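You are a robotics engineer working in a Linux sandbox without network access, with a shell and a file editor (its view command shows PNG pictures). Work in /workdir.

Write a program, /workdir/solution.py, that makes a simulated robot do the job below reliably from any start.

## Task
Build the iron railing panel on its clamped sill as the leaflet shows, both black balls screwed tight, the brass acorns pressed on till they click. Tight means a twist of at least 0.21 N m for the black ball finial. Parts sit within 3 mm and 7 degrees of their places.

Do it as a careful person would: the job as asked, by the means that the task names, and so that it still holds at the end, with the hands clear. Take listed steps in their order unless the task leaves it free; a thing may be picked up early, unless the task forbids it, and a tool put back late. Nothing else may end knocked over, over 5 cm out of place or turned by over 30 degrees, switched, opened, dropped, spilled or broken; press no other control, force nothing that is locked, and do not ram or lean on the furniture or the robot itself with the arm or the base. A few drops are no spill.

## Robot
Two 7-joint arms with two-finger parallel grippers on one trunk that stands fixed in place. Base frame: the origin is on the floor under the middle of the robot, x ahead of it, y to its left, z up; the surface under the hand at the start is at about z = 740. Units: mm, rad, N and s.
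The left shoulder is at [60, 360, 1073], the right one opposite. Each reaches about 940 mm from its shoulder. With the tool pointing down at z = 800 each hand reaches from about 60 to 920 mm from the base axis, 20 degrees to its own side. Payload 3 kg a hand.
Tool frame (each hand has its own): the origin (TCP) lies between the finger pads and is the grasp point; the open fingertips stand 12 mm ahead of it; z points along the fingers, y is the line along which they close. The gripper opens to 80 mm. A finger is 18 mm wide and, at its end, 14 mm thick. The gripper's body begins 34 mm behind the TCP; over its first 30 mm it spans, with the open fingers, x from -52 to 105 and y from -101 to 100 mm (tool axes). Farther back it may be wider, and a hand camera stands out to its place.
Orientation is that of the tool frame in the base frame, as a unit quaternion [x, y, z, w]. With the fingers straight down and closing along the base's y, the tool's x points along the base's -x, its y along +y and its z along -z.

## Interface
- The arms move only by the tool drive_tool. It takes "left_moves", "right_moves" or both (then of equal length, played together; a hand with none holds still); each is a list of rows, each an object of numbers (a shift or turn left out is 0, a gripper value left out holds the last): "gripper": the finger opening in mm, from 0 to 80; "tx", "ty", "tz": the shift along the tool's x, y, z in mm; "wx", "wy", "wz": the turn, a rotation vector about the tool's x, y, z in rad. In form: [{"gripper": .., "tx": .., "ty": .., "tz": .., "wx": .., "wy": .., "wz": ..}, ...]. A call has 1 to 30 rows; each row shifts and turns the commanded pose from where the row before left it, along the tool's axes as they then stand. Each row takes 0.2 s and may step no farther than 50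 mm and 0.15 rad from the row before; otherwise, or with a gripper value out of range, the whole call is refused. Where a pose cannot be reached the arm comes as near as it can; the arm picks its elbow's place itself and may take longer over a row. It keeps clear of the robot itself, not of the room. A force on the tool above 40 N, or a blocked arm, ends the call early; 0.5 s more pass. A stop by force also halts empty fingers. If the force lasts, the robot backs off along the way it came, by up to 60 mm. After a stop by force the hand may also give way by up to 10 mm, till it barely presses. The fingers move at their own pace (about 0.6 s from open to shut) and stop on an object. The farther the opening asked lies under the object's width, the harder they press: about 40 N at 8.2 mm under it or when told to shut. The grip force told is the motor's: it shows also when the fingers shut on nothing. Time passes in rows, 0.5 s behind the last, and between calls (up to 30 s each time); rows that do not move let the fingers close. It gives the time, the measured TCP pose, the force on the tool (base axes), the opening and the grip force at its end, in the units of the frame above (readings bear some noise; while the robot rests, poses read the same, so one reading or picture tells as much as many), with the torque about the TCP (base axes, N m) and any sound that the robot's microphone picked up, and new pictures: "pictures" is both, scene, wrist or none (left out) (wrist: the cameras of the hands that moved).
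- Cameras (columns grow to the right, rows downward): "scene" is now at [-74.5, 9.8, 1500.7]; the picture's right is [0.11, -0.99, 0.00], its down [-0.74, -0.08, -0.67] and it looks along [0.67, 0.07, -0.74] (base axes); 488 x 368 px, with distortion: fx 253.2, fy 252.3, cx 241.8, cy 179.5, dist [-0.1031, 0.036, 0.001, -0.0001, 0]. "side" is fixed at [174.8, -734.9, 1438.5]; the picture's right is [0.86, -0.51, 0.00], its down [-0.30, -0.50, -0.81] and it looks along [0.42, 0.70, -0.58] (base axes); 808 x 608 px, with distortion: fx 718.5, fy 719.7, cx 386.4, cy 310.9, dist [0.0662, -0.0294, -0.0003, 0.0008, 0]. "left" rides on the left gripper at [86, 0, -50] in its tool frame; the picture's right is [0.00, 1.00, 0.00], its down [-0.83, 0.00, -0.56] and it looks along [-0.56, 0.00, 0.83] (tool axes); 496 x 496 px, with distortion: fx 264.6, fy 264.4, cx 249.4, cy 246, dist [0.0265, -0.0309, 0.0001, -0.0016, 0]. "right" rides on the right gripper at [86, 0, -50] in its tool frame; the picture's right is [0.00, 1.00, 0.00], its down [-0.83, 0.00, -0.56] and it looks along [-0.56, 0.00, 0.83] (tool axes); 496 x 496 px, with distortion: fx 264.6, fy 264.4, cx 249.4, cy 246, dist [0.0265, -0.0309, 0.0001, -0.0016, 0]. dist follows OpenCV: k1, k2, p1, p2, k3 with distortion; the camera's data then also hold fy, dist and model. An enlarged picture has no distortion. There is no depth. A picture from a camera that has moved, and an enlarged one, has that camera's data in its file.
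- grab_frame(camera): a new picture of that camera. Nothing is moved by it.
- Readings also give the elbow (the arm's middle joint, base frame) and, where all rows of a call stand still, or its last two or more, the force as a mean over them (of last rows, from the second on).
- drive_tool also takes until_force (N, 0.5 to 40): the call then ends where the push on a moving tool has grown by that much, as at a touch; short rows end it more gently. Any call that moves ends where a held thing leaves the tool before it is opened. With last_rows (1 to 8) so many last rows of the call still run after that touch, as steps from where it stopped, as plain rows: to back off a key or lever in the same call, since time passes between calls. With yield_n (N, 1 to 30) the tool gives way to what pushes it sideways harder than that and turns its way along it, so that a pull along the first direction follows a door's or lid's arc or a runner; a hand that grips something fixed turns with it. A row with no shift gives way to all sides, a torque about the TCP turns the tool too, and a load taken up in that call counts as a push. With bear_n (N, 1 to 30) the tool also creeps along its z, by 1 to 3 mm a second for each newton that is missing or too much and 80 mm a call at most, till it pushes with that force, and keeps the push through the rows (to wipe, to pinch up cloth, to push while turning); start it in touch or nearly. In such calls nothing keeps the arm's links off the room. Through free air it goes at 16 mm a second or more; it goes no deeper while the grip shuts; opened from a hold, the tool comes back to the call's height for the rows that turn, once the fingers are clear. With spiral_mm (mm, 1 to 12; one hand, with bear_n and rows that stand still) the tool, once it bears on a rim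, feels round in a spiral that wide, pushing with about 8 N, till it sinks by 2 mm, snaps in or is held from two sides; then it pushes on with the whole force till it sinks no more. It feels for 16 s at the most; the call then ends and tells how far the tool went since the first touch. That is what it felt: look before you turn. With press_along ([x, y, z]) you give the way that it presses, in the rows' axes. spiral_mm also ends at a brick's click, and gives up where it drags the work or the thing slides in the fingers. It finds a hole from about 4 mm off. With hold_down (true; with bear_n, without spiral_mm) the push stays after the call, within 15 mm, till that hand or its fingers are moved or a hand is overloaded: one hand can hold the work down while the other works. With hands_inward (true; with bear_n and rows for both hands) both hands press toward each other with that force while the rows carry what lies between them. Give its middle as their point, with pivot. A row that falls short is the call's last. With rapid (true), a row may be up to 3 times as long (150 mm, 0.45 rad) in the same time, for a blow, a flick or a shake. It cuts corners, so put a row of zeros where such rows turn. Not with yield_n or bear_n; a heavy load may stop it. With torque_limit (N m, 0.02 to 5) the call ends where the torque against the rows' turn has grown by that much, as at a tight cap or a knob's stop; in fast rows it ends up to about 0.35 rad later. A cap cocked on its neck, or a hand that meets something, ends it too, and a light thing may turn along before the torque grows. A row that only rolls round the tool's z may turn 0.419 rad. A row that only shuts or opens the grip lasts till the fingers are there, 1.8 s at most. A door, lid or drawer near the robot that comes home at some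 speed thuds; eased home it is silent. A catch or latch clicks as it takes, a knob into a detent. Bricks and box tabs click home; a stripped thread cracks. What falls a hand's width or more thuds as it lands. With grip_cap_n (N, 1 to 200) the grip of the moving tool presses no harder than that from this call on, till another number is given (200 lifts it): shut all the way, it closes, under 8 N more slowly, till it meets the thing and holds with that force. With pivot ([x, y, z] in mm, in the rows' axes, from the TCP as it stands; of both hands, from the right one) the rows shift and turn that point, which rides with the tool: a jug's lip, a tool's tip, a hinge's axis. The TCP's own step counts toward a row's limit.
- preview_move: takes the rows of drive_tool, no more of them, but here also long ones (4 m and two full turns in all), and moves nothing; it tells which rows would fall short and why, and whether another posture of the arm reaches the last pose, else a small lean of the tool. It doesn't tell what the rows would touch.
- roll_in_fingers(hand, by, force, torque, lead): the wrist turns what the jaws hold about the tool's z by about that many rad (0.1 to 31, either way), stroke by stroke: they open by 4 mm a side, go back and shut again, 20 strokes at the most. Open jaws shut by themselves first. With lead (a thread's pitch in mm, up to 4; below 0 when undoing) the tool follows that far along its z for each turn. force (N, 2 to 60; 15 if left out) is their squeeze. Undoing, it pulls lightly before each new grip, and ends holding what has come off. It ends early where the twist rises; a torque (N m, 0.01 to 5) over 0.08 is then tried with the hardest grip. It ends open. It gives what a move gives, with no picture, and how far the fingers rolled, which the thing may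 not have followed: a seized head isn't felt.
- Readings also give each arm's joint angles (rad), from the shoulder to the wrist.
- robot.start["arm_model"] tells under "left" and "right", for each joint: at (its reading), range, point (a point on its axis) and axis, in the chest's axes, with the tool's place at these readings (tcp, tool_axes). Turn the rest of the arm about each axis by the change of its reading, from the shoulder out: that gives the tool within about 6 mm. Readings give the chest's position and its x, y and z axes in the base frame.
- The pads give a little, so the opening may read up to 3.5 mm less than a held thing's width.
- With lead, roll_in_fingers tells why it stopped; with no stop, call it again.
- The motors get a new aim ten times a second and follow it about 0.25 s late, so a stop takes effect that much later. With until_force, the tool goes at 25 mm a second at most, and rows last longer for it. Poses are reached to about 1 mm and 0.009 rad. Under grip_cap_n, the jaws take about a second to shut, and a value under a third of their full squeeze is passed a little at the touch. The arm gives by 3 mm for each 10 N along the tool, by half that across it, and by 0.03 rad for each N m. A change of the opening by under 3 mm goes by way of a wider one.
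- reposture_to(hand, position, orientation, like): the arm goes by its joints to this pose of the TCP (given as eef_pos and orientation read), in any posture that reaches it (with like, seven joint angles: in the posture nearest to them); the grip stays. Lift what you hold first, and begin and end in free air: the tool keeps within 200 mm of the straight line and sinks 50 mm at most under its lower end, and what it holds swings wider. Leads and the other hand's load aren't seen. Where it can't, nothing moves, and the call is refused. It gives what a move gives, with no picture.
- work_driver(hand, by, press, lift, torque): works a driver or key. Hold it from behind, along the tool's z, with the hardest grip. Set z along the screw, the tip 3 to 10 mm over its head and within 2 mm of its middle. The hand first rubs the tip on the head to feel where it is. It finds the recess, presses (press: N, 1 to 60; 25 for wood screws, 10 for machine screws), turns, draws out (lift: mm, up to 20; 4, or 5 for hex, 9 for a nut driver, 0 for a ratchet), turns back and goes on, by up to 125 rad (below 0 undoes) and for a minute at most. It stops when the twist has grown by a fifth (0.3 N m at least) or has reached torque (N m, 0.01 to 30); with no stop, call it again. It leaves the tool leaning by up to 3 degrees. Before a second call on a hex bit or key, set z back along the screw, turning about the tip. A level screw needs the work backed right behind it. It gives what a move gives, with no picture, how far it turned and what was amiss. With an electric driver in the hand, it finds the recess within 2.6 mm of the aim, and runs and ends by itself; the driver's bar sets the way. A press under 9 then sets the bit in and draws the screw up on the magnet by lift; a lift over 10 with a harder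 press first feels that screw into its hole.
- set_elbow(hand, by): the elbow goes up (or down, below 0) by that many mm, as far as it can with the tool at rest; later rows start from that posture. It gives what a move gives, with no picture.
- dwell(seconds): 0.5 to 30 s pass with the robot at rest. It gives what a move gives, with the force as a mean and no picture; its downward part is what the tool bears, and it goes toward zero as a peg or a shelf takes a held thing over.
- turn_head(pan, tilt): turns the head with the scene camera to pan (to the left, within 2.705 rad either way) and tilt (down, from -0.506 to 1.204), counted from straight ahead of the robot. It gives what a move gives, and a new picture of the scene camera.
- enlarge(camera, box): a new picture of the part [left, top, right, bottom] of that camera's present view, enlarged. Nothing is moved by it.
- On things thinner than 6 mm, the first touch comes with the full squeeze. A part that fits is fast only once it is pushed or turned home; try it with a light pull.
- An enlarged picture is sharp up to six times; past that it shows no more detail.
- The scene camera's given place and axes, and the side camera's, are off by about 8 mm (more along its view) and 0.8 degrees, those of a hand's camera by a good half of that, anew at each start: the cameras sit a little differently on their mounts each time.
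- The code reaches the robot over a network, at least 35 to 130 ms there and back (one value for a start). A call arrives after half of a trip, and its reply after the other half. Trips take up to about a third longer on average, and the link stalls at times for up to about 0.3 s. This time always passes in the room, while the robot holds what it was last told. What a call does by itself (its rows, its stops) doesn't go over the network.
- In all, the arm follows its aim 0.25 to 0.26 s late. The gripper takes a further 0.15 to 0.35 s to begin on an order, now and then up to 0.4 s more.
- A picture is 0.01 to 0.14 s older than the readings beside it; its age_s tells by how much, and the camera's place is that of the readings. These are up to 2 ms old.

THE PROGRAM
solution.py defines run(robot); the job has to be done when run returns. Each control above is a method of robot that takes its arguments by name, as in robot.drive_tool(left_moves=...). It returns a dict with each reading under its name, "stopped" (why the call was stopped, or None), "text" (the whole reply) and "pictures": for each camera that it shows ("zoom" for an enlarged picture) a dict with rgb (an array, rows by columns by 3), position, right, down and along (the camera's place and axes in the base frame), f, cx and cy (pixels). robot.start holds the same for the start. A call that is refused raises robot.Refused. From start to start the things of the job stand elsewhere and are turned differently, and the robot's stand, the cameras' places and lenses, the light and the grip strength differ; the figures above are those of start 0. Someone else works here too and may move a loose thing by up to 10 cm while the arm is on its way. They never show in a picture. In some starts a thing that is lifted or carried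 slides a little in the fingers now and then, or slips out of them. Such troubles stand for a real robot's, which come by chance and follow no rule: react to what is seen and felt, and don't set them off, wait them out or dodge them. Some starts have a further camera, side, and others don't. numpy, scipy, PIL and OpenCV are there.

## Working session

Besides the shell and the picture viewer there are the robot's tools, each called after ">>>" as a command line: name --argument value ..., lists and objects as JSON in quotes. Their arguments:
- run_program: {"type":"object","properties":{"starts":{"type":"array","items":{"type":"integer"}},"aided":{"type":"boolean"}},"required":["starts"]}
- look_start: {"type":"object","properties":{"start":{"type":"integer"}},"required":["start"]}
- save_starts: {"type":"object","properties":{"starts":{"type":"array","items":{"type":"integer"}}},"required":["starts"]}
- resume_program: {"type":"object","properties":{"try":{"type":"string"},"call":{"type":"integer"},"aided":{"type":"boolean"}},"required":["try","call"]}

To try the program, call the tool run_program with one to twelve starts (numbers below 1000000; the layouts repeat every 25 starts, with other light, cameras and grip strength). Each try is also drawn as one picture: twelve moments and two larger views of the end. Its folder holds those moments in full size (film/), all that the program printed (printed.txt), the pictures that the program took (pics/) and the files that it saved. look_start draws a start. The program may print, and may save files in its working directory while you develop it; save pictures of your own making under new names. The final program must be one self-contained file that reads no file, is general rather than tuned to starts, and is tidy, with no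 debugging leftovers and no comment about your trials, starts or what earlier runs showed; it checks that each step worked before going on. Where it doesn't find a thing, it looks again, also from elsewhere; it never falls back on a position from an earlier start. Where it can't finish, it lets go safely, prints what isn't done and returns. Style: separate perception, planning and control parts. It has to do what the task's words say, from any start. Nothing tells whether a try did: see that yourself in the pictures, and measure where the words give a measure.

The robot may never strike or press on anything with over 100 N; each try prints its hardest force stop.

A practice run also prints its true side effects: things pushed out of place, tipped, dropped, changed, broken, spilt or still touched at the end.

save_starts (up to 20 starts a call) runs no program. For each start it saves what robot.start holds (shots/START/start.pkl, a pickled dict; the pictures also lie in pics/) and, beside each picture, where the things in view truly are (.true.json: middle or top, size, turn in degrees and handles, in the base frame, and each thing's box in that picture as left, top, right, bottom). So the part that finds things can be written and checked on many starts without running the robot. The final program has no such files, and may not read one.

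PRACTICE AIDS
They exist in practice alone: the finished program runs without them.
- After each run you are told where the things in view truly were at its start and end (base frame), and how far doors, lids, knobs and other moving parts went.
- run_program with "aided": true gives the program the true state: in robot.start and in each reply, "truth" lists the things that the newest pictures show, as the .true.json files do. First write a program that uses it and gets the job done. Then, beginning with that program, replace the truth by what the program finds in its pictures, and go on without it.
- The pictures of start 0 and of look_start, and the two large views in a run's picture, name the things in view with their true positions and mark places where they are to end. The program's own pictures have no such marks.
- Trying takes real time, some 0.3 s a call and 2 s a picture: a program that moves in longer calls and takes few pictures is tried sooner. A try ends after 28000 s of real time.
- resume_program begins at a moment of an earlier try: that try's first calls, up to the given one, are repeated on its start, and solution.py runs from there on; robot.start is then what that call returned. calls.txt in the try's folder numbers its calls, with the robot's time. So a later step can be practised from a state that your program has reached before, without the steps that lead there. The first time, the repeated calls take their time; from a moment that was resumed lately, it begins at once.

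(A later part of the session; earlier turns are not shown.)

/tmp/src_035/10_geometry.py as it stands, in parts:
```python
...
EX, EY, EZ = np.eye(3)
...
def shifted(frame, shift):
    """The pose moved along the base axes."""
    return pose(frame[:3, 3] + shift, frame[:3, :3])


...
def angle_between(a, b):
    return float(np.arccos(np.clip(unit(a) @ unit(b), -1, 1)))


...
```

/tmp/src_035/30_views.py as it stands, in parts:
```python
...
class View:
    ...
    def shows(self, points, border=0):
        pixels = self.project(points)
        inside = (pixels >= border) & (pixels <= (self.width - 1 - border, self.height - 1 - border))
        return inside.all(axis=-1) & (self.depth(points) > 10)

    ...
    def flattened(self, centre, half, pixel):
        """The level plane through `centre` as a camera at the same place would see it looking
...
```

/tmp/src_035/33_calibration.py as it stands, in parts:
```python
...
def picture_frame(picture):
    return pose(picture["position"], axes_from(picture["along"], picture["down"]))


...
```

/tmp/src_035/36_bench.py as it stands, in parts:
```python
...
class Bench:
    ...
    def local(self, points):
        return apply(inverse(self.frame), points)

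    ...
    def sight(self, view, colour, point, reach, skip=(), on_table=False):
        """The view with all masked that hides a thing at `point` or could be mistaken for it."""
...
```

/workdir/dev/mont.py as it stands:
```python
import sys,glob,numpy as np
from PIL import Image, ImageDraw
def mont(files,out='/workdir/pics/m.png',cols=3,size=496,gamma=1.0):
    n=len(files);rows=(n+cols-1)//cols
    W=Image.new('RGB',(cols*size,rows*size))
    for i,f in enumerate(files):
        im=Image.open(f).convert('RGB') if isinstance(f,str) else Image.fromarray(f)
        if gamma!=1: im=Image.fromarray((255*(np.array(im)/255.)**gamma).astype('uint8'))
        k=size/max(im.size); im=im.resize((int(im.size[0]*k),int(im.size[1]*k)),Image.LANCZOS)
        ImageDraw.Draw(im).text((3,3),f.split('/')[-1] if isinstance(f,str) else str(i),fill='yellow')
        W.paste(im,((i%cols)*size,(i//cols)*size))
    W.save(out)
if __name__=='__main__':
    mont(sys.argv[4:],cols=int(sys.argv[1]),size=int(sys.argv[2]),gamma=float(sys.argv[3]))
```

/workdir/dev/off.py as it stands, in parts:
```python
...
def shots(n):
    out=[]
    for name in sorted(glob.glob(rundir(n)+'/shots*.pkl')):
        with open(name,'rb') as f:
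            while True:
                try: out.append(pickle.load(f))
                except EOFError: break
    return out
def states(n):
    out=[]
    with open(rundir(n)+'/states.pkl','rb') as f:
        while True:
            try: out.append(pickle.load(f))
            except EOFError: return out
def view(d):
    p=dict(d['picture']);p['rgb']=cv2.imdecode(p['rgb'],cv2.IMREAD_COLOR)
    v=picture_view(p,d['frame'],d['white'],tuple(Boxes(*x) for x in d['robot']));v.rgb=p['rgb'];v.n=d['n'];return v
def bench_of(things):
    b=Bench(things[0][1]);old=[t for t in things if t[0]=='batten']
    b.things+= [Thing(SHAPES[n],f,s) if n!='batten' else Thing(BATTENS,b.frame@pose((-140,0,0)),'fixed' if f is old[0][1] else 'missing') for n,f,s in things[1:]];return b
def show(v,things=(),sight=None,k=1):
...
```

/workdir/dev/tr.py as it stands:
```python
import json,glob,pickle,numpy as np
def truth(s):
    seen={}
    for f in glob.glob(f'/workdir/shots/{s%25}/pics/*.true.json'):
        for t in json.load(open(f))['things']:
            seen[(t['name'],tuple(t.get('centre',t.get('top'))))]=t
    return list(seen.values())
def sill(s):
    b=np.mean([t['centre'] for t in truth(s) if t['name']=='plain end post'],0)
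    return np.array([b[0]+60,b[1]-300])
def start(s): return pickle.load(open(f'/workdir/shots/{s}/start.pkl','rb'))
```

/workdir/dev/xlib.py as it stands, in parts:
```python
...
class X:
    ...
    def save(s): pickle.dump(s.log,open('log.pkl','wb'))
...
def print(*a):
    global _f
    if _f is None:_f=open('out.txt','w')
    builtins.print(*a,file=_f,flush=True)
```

```bash
cd /workdir; sed -n 600,642p runs/035_start100/trace.txt | cut -c1-230; for d in runs/03[45]_*; do echo $d $(grep "'gripper': 0.0" $d/trace.txt | awk '{print $NF}' | tr -d ']' | sort -n | awk '{a[NR]=$1} END{print a[int(NR/2)]}') ; grep twists $d/out.txt | head -2 | sed 's/.*\] \[//' | cut -c1-200; done
```

```text
600 895/1.0 1136.2 drive_tool {'right_moves': 7} [[614.5, -160.2, 875.7], [-0.9, 0.9, -0.2], 30.0, 0.0]
601 897/0.6 1137.8 drive_tool {'right_moves': [{'gripper': 42.0}]} [[614.7, -160.4, 875.9], [-0.4, -0.2, 0.0], 41.9, 0.1]
602 897/0.7 1139.3 reposture_to {'hand': 'right'} [[614.3, -140.9, 994.3], [0.1, -0.2, 0.0], 41.9, 0.1]
603 898/1.0 1141.8 reposture_to {'hand': 'right'} [[614.8, -80.5, 994.3], [-0.9, 0.2, 0.3], 41.9, 0.0]
604 899/1.1 1144.8 drive_tool {'right_moves': 12, 'until_force': 5.0} [[614.8, -80.0, 938.0], [-0.2, -0.2, 0.7], 41.9, 0.0]
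605 901/1.1 1146.0 drive_tool {'right_moves': [{'gripper': 0.0}]} [[614.8, -80.0, 938.0], [-0.9, 0.4, 0.3], 28.3, 22.8]
606 902/1.2 1146.8 drive_tool {'right_moves': [{}]} [[614.8, -80.0, 938.0], [0.6, 0.0, 0.3], 28.3, 21.8]
607 903/1.1 1147.7 drive_tool {'right_moves': [{}]} [[614.8, -80.0, 938.0], [-0.2, 0.8, -0.7], 28.3, 22.1]
608 904/1.4 1148.5 drive_tool {'right_moves': [{}]} [[614.8, -80.0, 938.0], [0.7, 0.3, -0.7], 28.3, 21.6]
609 906/1.3 1149.5 drive_tool {'right_moves': 2} [[615.1, -79.8, 938.0], [-2.6, -0.3, 7.2], 28.3, 22.6]
610 911/5.9 1154.2 drive_tool {'right_moves': 29, 'torque_limit': 0.15} ['stopped in row 17 (right hand): the torque grew by the amount asked; the commanded pose is now the measured one', [615.3, -79.7, 937.8], [0.1, 0.3, -0.1], 2
611 912/0.9 1155.0 drive_tool {'right_moves': [{'tx': -0.003, 'ty': 0.0, 'tz': -0.568}]} [[615.3, -79.7, 937.8], [0.0, -0.3, 0.4], 28.3, 21.7]
612 913/0.9 1155.8 drive_tool {'right_moves': [{'wz': 0.02}]} [[615.1, -79.8, 937.8], [-0.6, -0.6, 0.9], 28.3, 21.5]
613 914/1.1 1156.6 drive_tool {'right_moves': [{'wz': 0.02}]} [[614.9, -79.8, 937.8], [-0.7, -1.1, -0.2], 28.3, 22.0]
614 916/1.1 1157.5 drive_tool {'right_moves': [{'wz': 0.02}]} [[614.8, -79.8, 937.8], [-0.4, -0.4, 0.2], 28.3, 22.1]
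615 917/1.0 1158.2 drive_tool {'right_moves': [{'wz': 0.02}]} [[615.0, -79.8, 937.8], [-1.8, 0.8, 0.7], 28.3, 22.2]
616 918/1.1 1159.0 drive_tool {'right_moves': [{'wz': 0.02}]} [[614.9, -79.8, 937.8], [-0.2, -0.6, -0.4], 28.3, 22.0]
617 919/1.7 1160.6 drive_tool {'right_moves': [{'wz': 0.02}]} [[615.7, -80.0, 937.8], [-0.9, -0.4, -0.2], 28.3, 22.3]
618 921/1.2 1161.5 drive_tool {'right_moves': [{'wz': 0.02}]} [[615.6, -80.0, 937.8], [-0.9, -1.0, -0.4], 28.3, 21.8]
619 921/1.0 1162.3 drive_tool {'right_moves': [{'wz': 0.02}]} [[615.5, -80.2, 937.8], [-0.1, -0.3, -1.0], 28.3, 22.1]
620 922/0.9 1163.1 drive_tool {'right_moves': [{'wz': 0.02}]} [[615.4, -80.2, 937.8], [-0.8, -0.7, -0.3], 28.3, 21.7]
621 923/0.9 1163.9 drive_tool {'right_moves': [{'wz': 0.02}]} [[615.2, -80.2, 937.8], [-1.1, -0.4, 0.0], 28.3, 21.8]
622 924/1.0 1164.7 drive_tool {'right_moves': [{'wz': 0.02}]} [[616.1, -80.1, 937.9], [-1.3, -0.5, 0.5], 28.3, 22.2]
623 925/0.9 1165.5 drive_tool {'right_moves': [{'wz': 0.02}]} [[616.0, -80.1, 937.9], [-1.0, 0.3, 0.2], 28.3, 21.9]
624 926/0.8 1166.3 drive_tool {'right_moves': [{'wz': 0.02}]} [[615.8, -80.1, 937.9], [-1.3, -1.2, 0.2], 28.3, 21.8]
625 927/0.8 1167.1 drive_tool {'right_moves': [{'wz': 0.02}]} [[615.7, -80.0, 937.9], [-0.4, 0.4, -0.4], 28.3, 21.4]
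626 928/0.8 1167.9 drive_tool {'right_moves': [{'wz': 0.02}]} [[615.6, -79.9, 937.9], [-1.2, 0.5, 0.7], 28.3, 21.8]
627 928/0.8 1168.7 drive_tool {'right_moves': [{'wz': 0.02}]} [[615.3, -79.9, 937.9], [-0.3, 0.5, -0.2], 28.7, 22.0]
628 929/0.7 1169.5 drive_tool {'right_moves': [{'wz': 0.02}]} [[615.3, -79.9, 938.0], [-0.8, 0.1, 0.1], 28.7, 22.2]
629 930/0.8 1170.3 drive_tool {'right_moves': [{'wz': 0.02}]} [[615.3, -79.9, 938.0], [-0.9, 0.6, 0.1], 28.7, 21.5]
630 931/1.0 1171.1 drive_tool {'right_moves': [{'wz': 0.02}]} [[615.2, -79.8, 938.1], [0.0, 0.0, -0.1], 28.7, 22.1]
631 932/0.8 1172.0 drive_tool {'right_moves': [{'wz': 0.02}]} [[615.2, -79.8, 938.1], [-0.8, 0.0, 0.0], 28.7, 22.1]
632 932/0.7 1172.8 drive_tool {'right_moves': [{'wz': 0.02}]} [[615.2, -79.8, 938.1], [-0.3, 0.0, -0.3], 28.7, 21.3]
633 933/0.7 1173.5 drive_tool {'right_moves': [{'wz': 0.02}]} [[615.2, -79.7, 938.2], [-0.3, 1.0, 0.1], 28.7, 22.1]
634 934/0.9 1174.3 drive_tool {'right_moves': [{'wz': 0.02}]} [[615.0, -79.7, 938.3], [-0.6, -0.7, 1.1], 28.7, 22.2]
635 935/0.7 1175.1 drive_tool {'right_moves': [{'wz': 0.02}]} [[615.1, -79.7, 938.4], [0.0, -0.8, 0.8], 28.7, 21.9]
636 936/1.0 1175.9 drive_tool {'right_moves': [{'wz': 0.02}]} [[616.0, -79.5, 938.4], [-0.4, -0.5, -0.3], 28.7, 21.8]
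637 937/1.0 1176.7 drive_tool {'right_moves': [{'wz': 0.02}]} [[615.9, -79.5, 938.4], [-0.5, 0.0, 0.8], 28.6, 22.6]
638 938/0.9 1177.5 drive_tool {'right_moves': [{'wz': 0.02}]} [[615.9, -79.6, 938.5], [0.1, 0.0, -0.4], 28.6, 22.1]
639 939/1.0 1178.3 drive_tool {'right_moves': [{'wz': 0.02}]} [[615.9, -79.6, 938.5], [0.3, -0.2, 0.5], 28.6, 22.3]
640 940/1.0 1179.1 drive_tool {'right_moves': [{'wz': 0.02}]} [[615.9, -79.7, 938.5], [0.2, -0.4, 0.0], 28.6, 21.8]
641 941/1.3 1181.1 drive_tool {'right_moves': [{'gripper': 41.9}]} [[615.8, -79.7, 938.4], [0.2, 0.6, -0.5], 41.4, 0.0]
642 941/0.6 1182.7 drive_tool {'right_moves': 5} [[615.1, -79.6, 994.5], [0.4, 0.7, 0.0], 41.4, 0.1]
runs/034_start506 38.0
0.   0.14 0.14 0.2  0.23 0.22 0.19 0.26 0.27 0.28 0.31 0.34]
0.   0.19 0.18 0.23 0.21 0.23 0.23 0.24 0.24 0.29 0.31 0.37]
runs/034_start585 29.9
0.   0.14 0.15 0.12 0.19 0.14 0.21 0.19 0.26 0.24 0.23 0.25 0.36 0.35]
0.   0.18 0.14 0.12 0.2  0.26 0.26 0.25 0.23 0.24 0.27 0.37 0.34]
runs/034_start590 35.9
0.   0.14 0.15 0.21 0.19 0.21 0.17 0.19 0.2  0.27 0.25 0.28 0.28 0.26 0.33 0.26 0.33]
0.   0.15 0.15 0.14 0.15 0.24 0.18 0.21 0.19 0.21 0.2  0.27 0.32 0.32]
runs/034_start596 37.0
0.   0.15 0.15 0.22 0.18 0.22 0.24 0.28 0.22 0.21 0.27 0.28 0.23 0.37 0.37]
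0.   0.12 0.05 0.15 0.18 0.19 0.21 0.19 0.23 0.28 0.3  0.26 0.3  0.31 0.36]
runs/034_start597 28.7
runs/034_start69 35.2
0.   0.11 0.15 0.17 0.19 0.21 0.23 0.26 0.24 0.28 0.23 0.3  0.3  0.31 0.25 0.35]
0.   0.12 0.17 0.13 0.19 0.2  0.23 0.22 0.26 0.25 0.31 0.3  0.34]
runs/034_start79 41.9
0.   0.07 0.17 0.16 0.21 0.26 0.19 0.15 0.2  0.27 0.23 0.24 0.3  0.31 0.31]
0.   0.15 0.2  0.21 0.23 0.22 0.19 0.33 0.29 0.33]
runs/034_start82 28.9
0.   0.14 0.19 0.19 0.19 0.13 0.19 0.23 0.26 0.31 0.24 0.3  0.28 0.39]
0.   0.11 0.08 0.13 0.14 0.14 0.18 0.18 0.22 0.24 0.17 0.17 0.15 0.14 0.1  0.06 0.11 0.16 0.16 0.2  0.2  0.26 0.29 0.34]
runs/034_start86 30.1
0.   0.12 0.13 0.16 0.16 0.18 0.2  0.25 0.2  0.23 0.25 0.26 0.26 0.24 0.26 0.16 0.27 0.27 0.39]
0.   0.16 0.14 0.18 0.18 0.18 0.23 0.25 0.31 0.29 0.31]
runs/034_start87 26.0
0.   0.12 0.12 0.14 0.14 0.15 0.18 0.16 0.21 0.2  0.19 0.21 0.2  0.25 0.21 0.2  0.24 0.27 0.32 0.26 0.41]
0.   0.13 0.17 0.2  0.21 0.25 0.23 0.18 0.31 0.18 0.29 0.32 0.33]
runs/034_start93 22.9
0.   0.15 0.13 0.22 0.21 0.14 0.17 0.2  0.17 0.23 0.25 0.25 0.25 0.29 0.31 0.35]
0.   0.19 0.16 0.19 0.22 0.22 0.2  0.25 0.27 0.29 0.28 0.3  0.23 0.31 0.41]
runs/034_start99 41.0
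0.   0.18 0.08 0.15 0.23 0.19 0.22 0.18 0.23 0.29 0.31 0.27 0.26 0.37 0.28 0.45]
0.   0.17 0.18 0.14 0.14 0.22 0.2  0.23 0.27 0.28 0.27 0.28 0.33 0.36]
runs/035_start100 21.9
0.   0.09 0.14 0.19 0.15 0.16 0.1  0.17 0.15 0.22 0.21 0.25 0.25 0.23 0.23 0.21 0.22 0.2  0.23 0.21 0.19 0.18 0.16 0.12 0.08 0.11 0.1  0.12 0.18 0.21]
0.   0.13 0.16 0.19 0.16 0.23 0.2  0.22 0.21 0.24 0.18 0.2  0.11 0.14 0.13 0.19 0.22 0.12 0.27 0.26 0.27 0.24 0.33 0.32 0.29]
runs/035_start101 25.9
0.   0.15 0.13 0.17 0.19 0.23 0.24 0.26 0.29 0.28 0.32 0.33]
0.   0.09 0.12 0.14 0.17 0.21 0.21 0.21 0.27 0.21 0.3  0.31 0.32]
runs/035_start102 33.9
0.   0.12 0.14 0.17 0.19 0.19 0.23 0.21 0.19 0.2  0.3  0.27 0.26 0.37]
0.   0.11 0.13 0.17 0.15 0.1  0.13 0.23 0.2  0.25 0.24 0.25 0.31 0.34]
runs/035_start103 22.0
0.   0.12 0.13 0.16 0.12 0.17 0.14 0.2  0.2  0.17 0.21 0.15 0.11 0.14 0.17 0.23 0.25 0.19 0.22 0.27 0.26 0.29 0.3  0.26 0.3  0.19 0.21 0.2  0.17 0.21]
0.   0.17 0.15 0.13 0.15 0.17 0.19 0.17 0.21 0.2  0.1  0.13 0.11 0.15 0.2  0.17 0.21 0.24 0.25 0.28 0.3  0.28 0.29 0.27 0.31 0.26 0.17 0.19 0.21 0.19]
runs/035_start105 37.1
0.   0.16 0.1  0.16 0.18 0.2  0.22 0.17 0.23 0.27 0.28 0.26 0.25 0.35 0.32]
0.   0.08 0.16 0.15 0.15 0.18 0.17 0.21 0.22 0.27 0.22 0.26 0.35 0.28 0.42]
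runs/035_start108 24.0
0.   0.12 0.18 0.16 0.22 0.2  0.2  0.25 0.28 0.29 0.27 0.33 0.31]
0.   0.14 0.15 0.17 0.27 0.2  0.22 0.28 0.29 0.28 0.26 0.33 0.3 ]
runs/035_start109 22.7
runs/035_start113 39.0
0.   0.07 0.19 0.16 0.19 0.14 0.21 0.21 0.22 0.24 0.24 0.3  0.31 0.35]
0.   0.13 0.16 0.17 0.2  0.2  0.24 0.22 0.28 0.27 0.28 0.32 0.32]
runs/035_start114 31.9
0.   0.16 0.19 0.19 0.21 0.25 0.29 0.23 0.3  0.2  0.31 0.28 0.32]
0.   0.11 0.08 0.09 0.14 0.19 0.2  0.23 0.22 0.21 0.22 0.25 0.3  0.32 0.35]
runs/035_start116 22.0
0.   0.16 0.19 0.21 0.22 0.18 0.22 0.23 0.23 0.2  0.22 0.24 0.21 0.25 0.25 0.22 0.31 0.24 0.33 0.37]
0.   0.1  0.13 0.16 0.15 0.23 0.22 0.2  0.21 0.25 0.26 0.25 0.32 0.34]
runs/035_start117 41.8
0.   0.13 0.14 0.14 0.18 0.16 0.14 0.18 0.23 0.25 0.25 0.25 0.3  0.34 0.25 0.36]
0.   0.13 0.14 0.13 0.17 0.21 0.18 0.24 0.24 0.25 0.25 0.36 0.29]
runs/035_start597 29.0
0.   0.15 0.14 0.11 0.16 0.09 0.17 0.21 0.21 0.23 0.2  0.28 0.26 0.24 0.39 0.32]
0.   0.16 0.16 0.17 0.19 0.18 0.21 0.23 0.26 0.29 0.24 0.22 0.22 0.12 0.11 0.19 0.25 0.26 0.24 0.33 0.36]
```

```bash
cd /workdir; grep -n -E "found\?|inspect|again|gone|TROUBLE" runs/035_start102/out.txt | grep -v -E "inspect (bar|post|scroll|ball)" | cut -c1-170 | head -24; echo;  grep -n -E "found\?|inspect|again|gone|TROUBLE" runs/035_start109/out.txt | cut -c1-170 | head -44; echo; grep -n -E "found\? scroll|inspect scroll|again|gone|TROUBLE" runs/035_start108/out.txt | cut -c1-170 | head -30; grep -E "^leaflet" runs/035_start102/out.txt
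```

```text
11:  found? rail [-159.59    1.82   15.15] 0.52 0.81
12:  found? ball [ 60.3  154.89  18.91] 0.75 0.95
13:  found? ball [157.04 273.99  18.88] 0.66 0.92
14:  found? acorn [  89.1  -203.77   21.37] 0.43 0.98
15:  found? acorn [ -39.04 -220.38   21.1 ] 1.00 0.93
16:  found? scroll [-195.86 -407.38    7.8 ] 1.00 0.96
17:  found? scroll [142.85 -56.22   6.55] 0.93 0.92
18:  found? scroll [-110.26 -344.35    7.42] 0.74 0.87
19:  found? scroll [-43.98 -11.36  11.2 ] 0.99 0.87
119:inspect rail [100, 101, 102] 0.99 0.77 [-159.48    3.15   16.  ] (0.7013563012388376, 0.000875080743165839)
167:inspect acorn [128, 129] 1.00 0.79 [ -38.4 -220.3   21.3] (0.643892008699699, 0.0)
177:inspect acorn [135, 136] 1.00 0.85 [  89.18 -203.7    21.3 ] (0.10545088933855488, 0.0)
187:TROUBLE a acorn was not found 862 
189:TROUBLE a acorn was not found 887 
191:TROUBLE a acorn was not found 912 
193:TROUBLE a acorn was not found 937 
195:TROUBLE a acorn was not found 962 
197:TROUBLE a acorn was not found 987 
199:TROUBLE a acorn was not found 1012 
201:TROUBLE a acorn was not found 1037 
203:TROUBLE a acorn was not found 1062 
205:TROUBLE a acorn was not found 1087 
207:TROUBLE a acorn was not found 1112 

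11:  found? rail [-143.15  112.22   15.25] 0.58 0.96
12:  found? ball [120.12 198.17  18.56] 0.49 0.98
13:  found? ball [211.65 319.43  18.71] 0.45 0.96
14:  found? acorn [-175.86 -426.51   21.28] 1.00 0.94
15:  found? acorn [ 260.06 -266.29   21.29] 0.32 0.90
16:  found? acorn [-124.64 -311.43   21.31] 0.56 0.87
17:  found? scroll [ -35.01 -169.01   15.45] 0.63 0.95
18:  found? scroll [-199.48 -207.91    6.97] 0.71 0.92
19:  found? scroll [47.76  6.32 11.82] 1.00 0.86
20:  found? scroll [ -3.3  240.45  17.14] 0.41 0.52
23:inspect scroll [23, 24] 1.00 0.88 [47.9   6.43 12.2 ] (0.1964449373077305, 0.0028357610153027907)
28:inspect scroll [26, 27] 1.00 0.89 [ 209.69 -400.2     7.75] (0.3070819416713216, 0.007617504421614529)
30:inspect scroll [28, 29, 30] 0.83 0.83 [ -35.   -169.16   16.  ] (0.19633091771678135, 0.0030827506420633964)
35:inspect scroll [32, 33, 34] 1.00 0.71 [186.73 450.55   7.75] (1.8395200325853496, 0.003768705042276702)
36:  again 1.00 0.71 [186.73 450.55   7.75]
39:inspect scroll [35, 36, 37] 0.83 0.39 [ -3.95 242.5   20.31] (1.9406443179869797, 0.10032329654793455)
40:  again 0.74 0.50 [ 18.03 243.47  19.77]
54:inspect scroll [48, 49] 0.98 0.83 [-199.49 -207.98    7.75] (0.0785277942491626, 0.0005152814277268199)
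80:TROUBLE a scroll was not found 324 
86:TROUBLE a scroll was not found 349 
92:TROUBLE a scroll was not found 374 
98:TROUBLE a scroll was not found 399 
104:TROUBLE a scroll was not found 424 
110:TROUBLE a scroll was not found 449 
116:TROUBLE a scroll was not found 474 
122:TROUBLE a scroll was not found 499 
128:  found? scroll [ 15.59 242.21  13.9 ] 0.34 0.60
129:TROUBLE a scroll was not found 524 
131:inspect scroll [137, 138, 139] 0.81 0.29 [ 14.75 245.56  20.58] (1.5340601918164158, 0.2700991251046758)
132:  again 0.80 0.31 [ 20.33 247.86  16.18]
146:TROUBLE a scroll was not found 598 
152:TROUBLE a scroll was not found 623 

17:  found? scroll [63.68 -1.08  9.14] 0.99 0.96
18:  found? scroll [ 164.56 -420.06    6.78] 1.00 0.90
19:  found? scroll [   8.95 -455.32   16.46] 1.00 0.99
22:inspect scroll [23, 24] 0.95 0.82 [63.7  -1.11  9.93] (0.05559977309375369, 0.005549116878026597)
27:inspect scroll [26, 27, 28] 1.00 0.67 [160.87 401.53   7.75] (1.7372621127385017, 0.002062312502333436)
28:  again 1.00 0.67 [160.87 401.53   7.75]
38:inspect scroll [34, 35] 1.00 0.90 [   8.75 -455.08   17.39] (0.35901397332624246, 0.007531255467497333)
46:inspect scroll [41, 42] 1.00 0.85 [ 164.26 -419.76    7.75] (0.49408654482458514, 0.0029740462613629414)
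54:TROUBLE a scroll was not found 246 
56:TROUBLE a scroll was not found 271 
58:  found? scroll [-156.26 -416.34    8.62] 1.00 0.83
59:TROUBLE a scroll was not found 296 
61:inspect scroll [72, 73] 1.00 0.92 [-156.52 -416.33    7.75] (8.890554057606074, 0.4036215812883519)
175:  again 0.00 0.00 [-565.12  -19.95 -719.02]
leaflet [320.61  25.16   0.  ] -0.07 1.00 0.93
leaflet [318.15  20.95   0.  ] -0.069 0.09 0.87
```

```bash
cd /workdir; cat > dev/t53.py <<'E'
from off import *
def setup_views(key):
    S=shots(key);st=states(key)[0]
    D=[d for d in S if d['call']<=st['call'] and d['name']!='scene']
    V=[]
    for side in ('right','left'):
        mine=[d for d in D if d['name']==side and d['frame'][2,3]>740+330 and d['picture']['f']<300]
        for d in mine[-4:]:
            v=view(d);v.frame=shifted(picture_frame(d['picture']),-np.mean(st['offsets'][side],axis=0))@st['mounts'][side];V.append(v)
    return V,bench_of(st['things']),S
if __name__=='__main__':
  rows=[]
  for key,P,col in (((35,102),(777,-279,761),'brass'),((35,109),(471,-281,765),'iron'),((35,108),(574,-435,757),'iron')):
    V,b,S=setup_views(key);P=np.array(P,float);print(key,[v.n for v in V],b.local(P))
    near=sorted([v for v in V if v.shows(P)],key=lambda v:angle_between(P-v.eye,-EZ))[:4]
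    row=[]
    for v in near:
        f=v.flattened(P,100,0.6);s=b.sight(f,col,P,40,on_table=True)
        row.append(show(f,(),s))
    row+=[np.zeros_like(row[0])]*(4-len(row))
    rows.append(np.hstack(row))
  Image.fromarray(np.vstack(rows)).save('/tmp/b.png')
E
python3 dev/t53.py
```

```text
(35, 102) [] [ 261.67 -249.29   21.  ]Traceback (most recent call last):
  File "/workdir/dev/t53.py", line 20, in <module>
    row+=[np.zeros_like(row[0])]*(4-len(row))
                        ~~~^^^
IndexError: list index out of range
```

View /tmp/b.png

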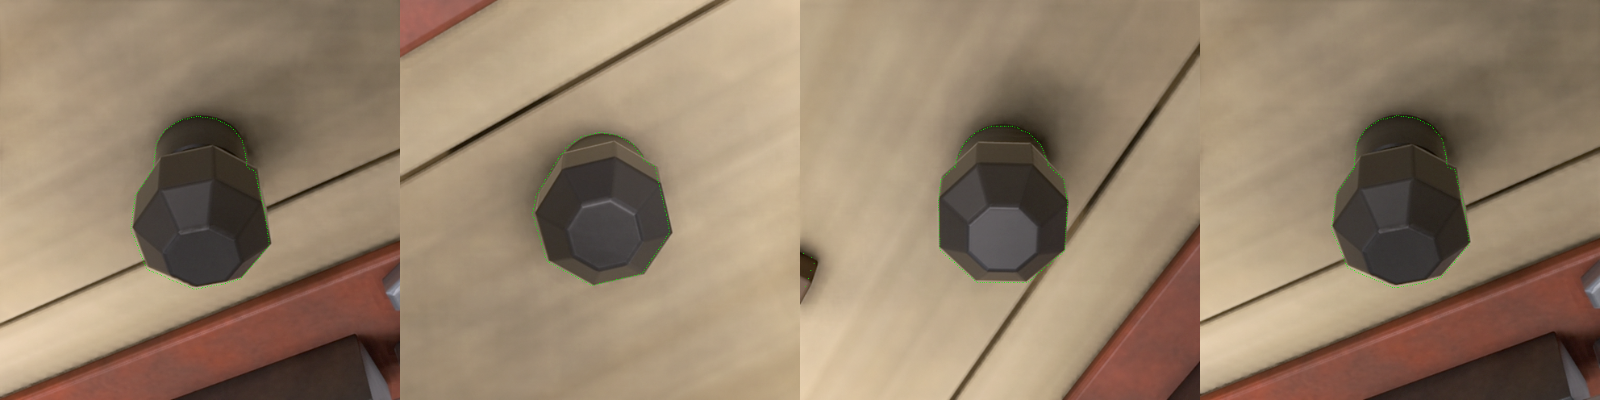

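```bash
cd /workdir; ls; wc -l src/*; ls runs | tail -20; cat dev/build.sh
```

```text
dev
pics
runs
shots
solution.py
src
start0
summ.py
    13 src/00_head.py
   161 src/10_geometry.py
   220 src/20_drawings.py
   336 src/30_views.py
   115 src/33_calibration.py
   266 src/36_bench.py
    93 src/40_kinematics.py
   234 src/45_planner.py
   340 src/47_grasps.py
   153 src/50_control.py
    81 src/55_mover.py
   292 src/60_eyes.py
   136 src/70_setup.py
   308 src/75_hands.py
   303 src/80_job.py
  3051 total
034_start597
034_start69
034_start79
034_start82
034_start86
034_start87
034_start93
034_start99
035_start100
035_start101
035_start102
035_start103
035_start105
035_start108
035_start109
035_start113
035_start114
035_start116
035_start117
035_start597
#!/bin/bash
# usage: build.sh [extra dev files]  -> solution.py (development build)
cd /workdir
{ for f in src/[0-9]*.py; do cat $f; printf '\n\n'; done; cat dev/dbg.py; for f in "$@"; do cat dev/$f; done; } > solution.py
python3 -m py_compile solution.py && rm -rf __pycache__
```

```bash
cd /workdir; cat src/60_eyes.py
```

```text
OVERVIEW_SPOTS = ((-70, -390), (130, -390), (130, -60), (-70, -30), (-70, 60), (130, 60), (130, 400), (-70, 400))


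def in_place(shape, frame, place):
    """Whether a part posed so sits in the place."""
    offset = frame[:3, 3] - place[:3, 3]
    lean = np.linalg.norm(np.cross(frame[:3, 2], place[:3, 2]))
    return (np.linalg.norm(offset[:2]) < (3.5 if shape in FINIALS else 2.5) and abs(offset[2]) < 2.5
            and lean < (0.02 if shape is RAIL else 0.1))


class Eyes:
    """Aims the cameras and turns their pictures into views."""

    def __init__(self, rig, mover):
        self.rig, self.mover, self.arms = rig, mover, rig.arms
        self.lenses = {name: picture_view(picture, np.eye(4)) for name, picture in rig.robot.start["pictures"].items()}
        self.mounts = {side: np.eye(4) for side in SIDES}
        self.offsets = {side: [] for side in SIDES}
        self.whites = {}
        self.level = 740.0

    def offset(self, side):
        """By how much the places told with a hand's pictures lie off its readings."""
        return np.mean(self.offsets[side], axis=0) if self.offsets[side] else np.zeros(3)

    def camera(self, side, tool=None):
        return (self.arms[side].tool if tool is None else tool) @ CAMERA_MOUNT @ self.mounts[side]

    def robot_boxes(self, side=None):
        """The robot's boxes and the dark ones among them, as a camera of this hand is to mask them."""
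        solid, dark = [], [Boxes.spanning([ROBOT_PLATE])]
        for name, arm in self.arms.items():
            pads = [(-9.5, 9.5, s * (arm.gap / 2 - 1), s * (arm.gap / 2 + 9), -6.5, 12.8) for s in (-1, 1)]
            if name == side:
                solid.append(Boxes.joined([finger_boxes(arm.gap), Boxes.spanning([(-24, 24, -104, 104, -100, -33)])])
                             .placed(arm.tool))
            else:
                solid.append(self.mover.planner.body(name, with_load=False))
                pads += [(-53, -20, -18, 18, -83, -44), (70, 110, -15, 15, -80, -43), (20, 80, -8, 8, -98, -62)]
            dark.append(Boxes.spanning(pads).placed(arm.tool))
        return Boxes.joined(solid), Boxes.joined(dark)

    def view_of(self, name, picture, frame):
        view = picture_view(picture, frame, robot=self.robot_boxes(name))
        grid = np.stack(np.meshgrid(np.arange(4, view.width, 8), np.arange(4, view.height, 8)), axis=-1).reshape(-1, 2)
        rays = view.rays(grid)
        points = view.eye + rays * ((view.eye[2] - self.level) / np.maximum(-rays[:, 2], 1e-3))[:, None]
        bench = self.mover.bench
        if bench is None:
            bare = (np.abs(points[:, :2] - (550, 0)) < (200, 450)).all(axis=1)
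        else:
            things = Boxes.joined([bench.thing_boxes().grown(8), view.robot[0]])
            bare = (bench.inside(points) > 10) & (ray_hits(view.eye, rays, things) > 1e5)
        white = table_colour(view.image[grid[bare, 1], grid[bare, 0]])
        if white is not None:
            self.whites.setdefault(name, []).append(white)
        if name not in self.whites:
            raise Trouble(f"the {name} camera does not show the table")
        view.image /= np.median(self.whites[name], axis=0).astype(np.float32)
        return view

    def scene(self, pan=None, tilt=None):
        reply = (self.rig.call("grab_frame", camera="scene") if pan is None
                 else self.rig.call("turn_head", pan=pan, tilt=tilt))
        picture = reply["pictures"]["scene"]
        return self.view_of("scene", picture, picture_frame(picture))

    def take(self, side, point=None, half=None):
        """A view by this hand's camera, enlarged to `half` mm round the point."""
        arm = self.arms[side]
        for each in self.arms.values():
            each.settle()
        lens = self.lenses[side]
        lens.frame = self.camera(side)
        size = lens.width if point is None else int(np.clip(2 * half * lens.scale(point), 90, lens.width))
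        if size > 0.85 * lens.width:
            reply = self.rig.call("grab_frame", camera=side)
        else:
            left, top = np.clip(lens.project(point) - size / 2, 0, (lens.width - size, lens.height - size)).astype(int)
            reply = self.rig.call("enlarge", camera=side, box=[int(left), int(top), int(left + size), int(top + size)])
        picture = next(iter(reply["pictures"].values()))
        told = picture_frame(picture) @ inverse(CAMERA_MOUNT)
        self.offsets[side].append(told[:3, 3] - arm.tool[:3, 3])
        arm.seen_at = shifted(told, -self.offset(side))
        view = self.view_of(side, picture, self.camera(side, arm.seen_at))
        view.told = told
        return view

    def aim_anew(self, side, views):
        """Brings a hand's earlier views up to what is now known of its camera."""
        for view in views:
            view.frame = self.camera(side, shifted(view.told, -self.offset(side)))

    def viewpoint(self, point, distance, heading, lean):
        """The tool pose whose camera looks at the point, leaning from straight down toward the heading."""
        axes = rotation(EZ * heading) @ rotation(EY * (CAMERA_TILT - lean)) @ tool_down(0)
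        return pose(point - axes @ (CAMERA_MOUNT[:3, 3] + distance * CAMERA_MOUNT[:3, 2]), axes)


class Lookout:
    """Takes the hands' cameras to where they can find and measure the parts."""

    def __init__(self, mover, eyes):
        self.mover, self.eyes, self.arms = mover, eyes, mover.arms
        self.least_match = 0.55

    @property
    def bench(self):
        return self.mover.bench

    def free_sides(self, point):
        """The empty hands, the nearer one first."""
        return sorted((side for side, arm in self.arms.items() if arm.part is None),
                      key=lambda side: np.linalg.norm(point - self.arms[side].limb.chain.points[1]))

    def look(self, point, half, options, obstacles, sides=None, gently=False):
        """A view of the point from the best of the options, as a list that is empty if no hand gets there.

        `gently` leaves the other arm where it is."""
        for side in sides or self.free_sides(point):
            self.arms[side].open_wide()
            plan = self.mover.planner.choose(side, options, obstacles)
            if plan is not None and (self.mover.travel(side, plan, 100) if gently else self.mover.try_go(side, plan)):
                return [self.eyes.take(side, point, half)]
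        return []

    def overview(self, point, sides=None, lean=0.1):
        """A wide view down on this point, as a list of one or none."""
        options = [(abs(tip) * 3 + abs(heading) + (distance - 380) / 60,
                    [self.eyes.viewpoint(point, distance, heading, lean + tip)], None)
                   for tip in (0, 0.2, 0.4, -0.2) for heading in (0, 0.6, -0.6) for distance in (380, 440)]
        return self.look(point, 270, options, self.mover.surroundings(), sides)

    def clearness(self, eye, thing, screens, backdrops):
        """How much of the thing an eye would see, and against a ground of another colour."""
        way = thing.points[::max(1, len(thing.shape.points) // 24)] - eye
        if thing.shape in UPRIGHTS:
            way = apply(thing.frame, [(0, 0, z) for z in range(-20, 150, 10)]) - eye
        length = np.linalg.norm(way, axis=1)
        rays = way / length[:, None]
        ground = eye + rays * ((eye[2] - self.bench.level) / np.maximum(-rays[:, 2], 1e-3))[:, None]
        clean = (ray_hits(eye, rays, backdrops) > 1e5) & (self.bench.inside(ground) > 0)
        return float(np.mean((ray_hits(eye, rays, screens) > length - 6) * (0.3 + 0.7 * clean)))

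    def close_up(self, thing, earlier=(), beside=None):
        """A close view of the thing from another direction than the earlier views, as a list of one or none.

        With `beside`, the boxes that the other arm needs for its work, that arm is not disturbed."""
        point, reach = thing.middle, thing.shape.reach
        others = self.bench.present([thing])
        backdrops = Boxes.joined(t.boxes() for t in others if t.shape.colour == thing.shape.colour)
        screens = Boxes.joined([t.boxes() for t in others] + ([beside] if beside else []))
        obstacles = Boxes.joined([self.mover.surroundings()] + ([beside.grown(8)] if beside else []))
        nearest = max(150.0, 1.45 * reach)
        options = []
        for heading, lean in itertools.product(np.arange(-6, 6) * np.pi / 6, (0.9, 1.1, 0.6) if beside else (0.35, 0.65)):
            for farther in (0, 50, 120):
                tool = self.eyes.viewpoint(point, nearest + farther, heading, lean)
                eye = apply(tool, CAMERA_MOUNT[:3, 3])
                alike = max((np.cos(angle_between(point - eye, point - view.eye)) ** 2 for view in earlier), default=0)
                options.append((5 * (1 - self.clearness(eye, thing, screens, backdrops)) + 3 * alike ** 2
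                                + farther / 100 + 0.15 * abs(heading), [tool], None))
        return self.look(point, reach + 22, options, obstacles, gently=bool(beside))

    def inspect(self, part):
        """Measures a part from close by; it counts as missing if it is not there."""
        views, fit = [], Fit(part.frame, 0.0, 0.0)
        for count in range(3):
            views += self.close_up(part, views)
            if count:
                fit = self.bench.polish(part, views)
                if fit.good(0.7 if part.shape is ACORN else 0.8, 0.3) and (part.shape is not RAIL or count > 1):
                    break
        log('inspect', part.shape.name, [v.n for v in views], '%.2f %.2f' % (fit.seen, fit.match), self.bench.local(apply(fit.frame, part.shape.middle)), apart(fit.frame, part.frame))
        part.state = "missing"
        if not fit.good(0.72):
            again = self.bench.search(part.shape, views, part.middle, 30, part.shape.rests)
            again = self.bench.polish(Thing(part.shape, again.frame), views) if again.good(0.4) else again
            log('  again %.2f %.2f' % (again.seen, again.match), self.bench.local(apply(again.frame, part.shape.middle)))
            fit = again if again.match > fit.match + 0.03 else fit
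        if fit.good(self.least_match):
            part.frame, part.views, part.state = fit.frame, views, "loose"
        else:
            self.bench.mistakes.append((part.shape, part.middle))
        return part.state == "loose"

    def relent(self):
        """Forgets the places that were ruled out, and asks a little less of a match from now on."""
        self.bench.mistakes.clear()
        self.least_match = max(0.4, self.least_match - 0.05)

    def still_there(self, part, side):
        """Checks by one more picture that the part lies as it was measured, and refines its pose."""
        view = self.eyes.take(side, part.middle, part.shape.reach + 22)
        fit = fit_outline(part.shape, part.frame, self.bench.sights_of(part, [view]),
                          freedom_of((3, 3, 0), (0, 0, 0 if part.shape in (BAR, POST, ACORN) else 0.05)), 3.0)
        distance = np.linalg.norm(apply(fit.frame, part.shape.middle) - part.middle)
        log('still there', part.shape.name, view.n, '%.2f %.2f' % (fit.seen, fit.match), '%.1f' % distance)
        if fit.seen > 0.15 and (fit.match < 0.45 or distance > 3):
            return False
        part.frame = self.bench.rested(part.shape, self.bench.refine(part, part.views + [view], 2.0, 0.05).frame)
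        return True

    def seated(self, part, side=None):
        """Whether the part stands in the pose that it was left in; a hand that is over it looks first."""
        views = []
        if side is not None:
            self.arms[side].open_wide()
            views.append(self.eyes.take(side, part.middle, part.shape.reach + 22))
        freedom = without_spin(freedom_of(3.0, 0.04), part.shape, part.frame)
        for _ in range(3):
            views += self.close_up(part, views)
            fit = fit_outline(part.shape, part.frame, self.bench.sights_of(part, views), freedom, 4.0)
            log('seated?', part.shape.name, [v.n for v in views], '%.2f %.2f' % (fit.seen, fit.match), fit.frame[:3, 3] - part.frame[:3, 3], 'lean %.3f' % angle_between(fit.frame[:3, 2], part.frame[:3, 2]))
            if len(views) > 1 and fit.good(0.5) and in_place(part.shape, fit.frame, part.frame):
                return True
        return False

    def turn_of(self, post):
        """By how much a post of the panel stands turned in its hole, or None if that cannot be seen.

        It is seen from both sides of a face's normal, where the width of its outline tells most."""
        point, views = apply(post.frame, (0, 0, 90)), []
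        for askew in (-0.36, 0.36):
            options = [(abs(lean - 0.9) + distance / 100 + 2 * behind, [self.eyes.viewpoint(
                point, distance, heading_of(self.bench.frame) + np.pi * behind + askew, lean)], None)
                for lean in (0.9, 0.7, 0.55) for distance in (160, 210, 270) for behind in (0, 1)]
            views += self.look(point, 50, options, self.mover.surroundings())
        fit = fit_outline(POST, post.frame, self.bench.sights_of(post, views), freedom_of(1.5, (0.01, 0.01, 0.25)), 3.0)
        log('post turn', [v.n for v in views], '%.2f %.2f' % (fit.seen, fit.match), np.degrees(turn_vector(fit.frame[:3, :3] @ post.frame[:3, :3].T)))
        if len(views) < 2 or not fit.good(0.7):
            return None
        return float(np.clip(turn_vector(fit.frame[:3, :3] @ post.frame[:3, :3].T)[2], -TENON_PLAY, TENON_PLAY))

    def doubted(self, parts):
        """Those of the panel's parts that wide views of it do not show in their places."""
        views = [view for aside in (-70, 70) for view in self.overview(self.bench.point(0, aside, 90), lean=0.6)]
        fits = [self.bench.refine(part, views, 1.5, 0.02) for part in parts]
        log('review', [v.n for v in views], [(p.shape.name, '%.2f %.2f' % (f.seen, f.match)) for p, f in zip(parts, fits)])
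        return [part for part, fit in zip(parts, fits) if not (fit.good(0.5) and in_place(part.shape, fit.frame, part.frame))]

    def take_stock(self, views):
        """Notes which loose parts these views no longer show in their places, and looks for all that miss."""
        for part in [thing for thing in self.bench.things if thing.state == "loose"]:
            fit = judge(part.shape, part.frame, self.bench.sights_of(part, views))
            if fit.seen > 0.2 and fit.match < 0.45:
                log('gone', part.shape.name, self.bench.local(part.middle), fit.seen, fit.match)
                part.state = "missing"
        self.bench.locate(views)

    def survey(self, near=None):
        """Looks for the missing parts, first round a point and then over the whole table."""
        spots = [self.bench.point(x, y) for x, y in OVERVIEW_SPOTS]
        views = []
        if near is not None:
            x, y, _ = self.bench.local(near)
            for ahead, aside in ((-30, -70), (70, 70)):
                views += self.overview(self.bench.point(np.clip(x + ahead, -110, 200), np.clip(y + aside, -450, 450)))
            self.take_stock(views)
        if near is None or any(thing.state == "missing" for thing in self.bench.things):
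            for spot in spots:
                views += self.overview(spot)
            self.take_stock(views)

    def measure_held(self, arm, beside):
        """Measures how the part sits in the fingers, with this hand's camera and the other one."""
        part = arm.part
        part.frame = arm.tool @ inverse(arm.grasp.hold)
        views = [self.eyes.take(arm.side, part.middle, part.shape.reach + 18)]
        tool = arm.seen_at
        views += self.close_up(part, views, beside)
        arm.check(None)
        sights = self.bench.sights_of(part, views)
        start = tool @ inverse(arm.grasp.hold)
        freedom = without_spin(freedom_of((4, 1, 4), (0.04, 0.12, 0.04), tool[:3, :3]), part.shape, start)
        fit = fit_outline(part.shape, start, sights, freedom, 4.0)
        for slide, swivel in itertools.product((0, 8, 16), (0.15, -0.15, 0.35, -0.35, 0, 0.6, -0.6, 0.9, -0.9)):
            if not fit.good(0.65 if part.shape is ACORN else 0.75):
                moved = shifted(turned_about(start, tool[:3, 3], swivel * tool[:3, 1]), -EZ * slide)
                fit = max(fit, fit_outline(part.shape, moved, sights, freedom, 6.0), key=lambda each: each.match)
        if part.shape in UPRIGHTS and not fit.good(0.9):
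            fit = fit_either_way(part.shape, fit.frame, sights, freedom)
        if part.shape in FINIALS:
            unturned = fit_outline(part.shape, start, sights, freedom_of((4, 1, 4), 0.0, tool[:3, :3]), 4.0)
            log('  unturned %.2f' % unturned.match)
            fit = unturned if unturned.match > fit.match - 0.1 else fit
        log('held', part.shape.name, [v.n for v in views], '%.2f %.2f' % (fit.seen, fit.match), 'slide', tool[:3, :3].T @ (apply(fit.frame, arm.grasp.hold[:3, 3]) - tool[:3, 3]), 'turn', tool[:3, :3].T @ turn_vector(fit.frame[:3, :3] @ start[:3, :3].T) * 1000)
        made_out = fit.good(0.38 if part.shape is ACORN else 0.5)
        if made_out:
            arm.grasp.hold = inverse(fit.frame) @ tool
        return made_out
```

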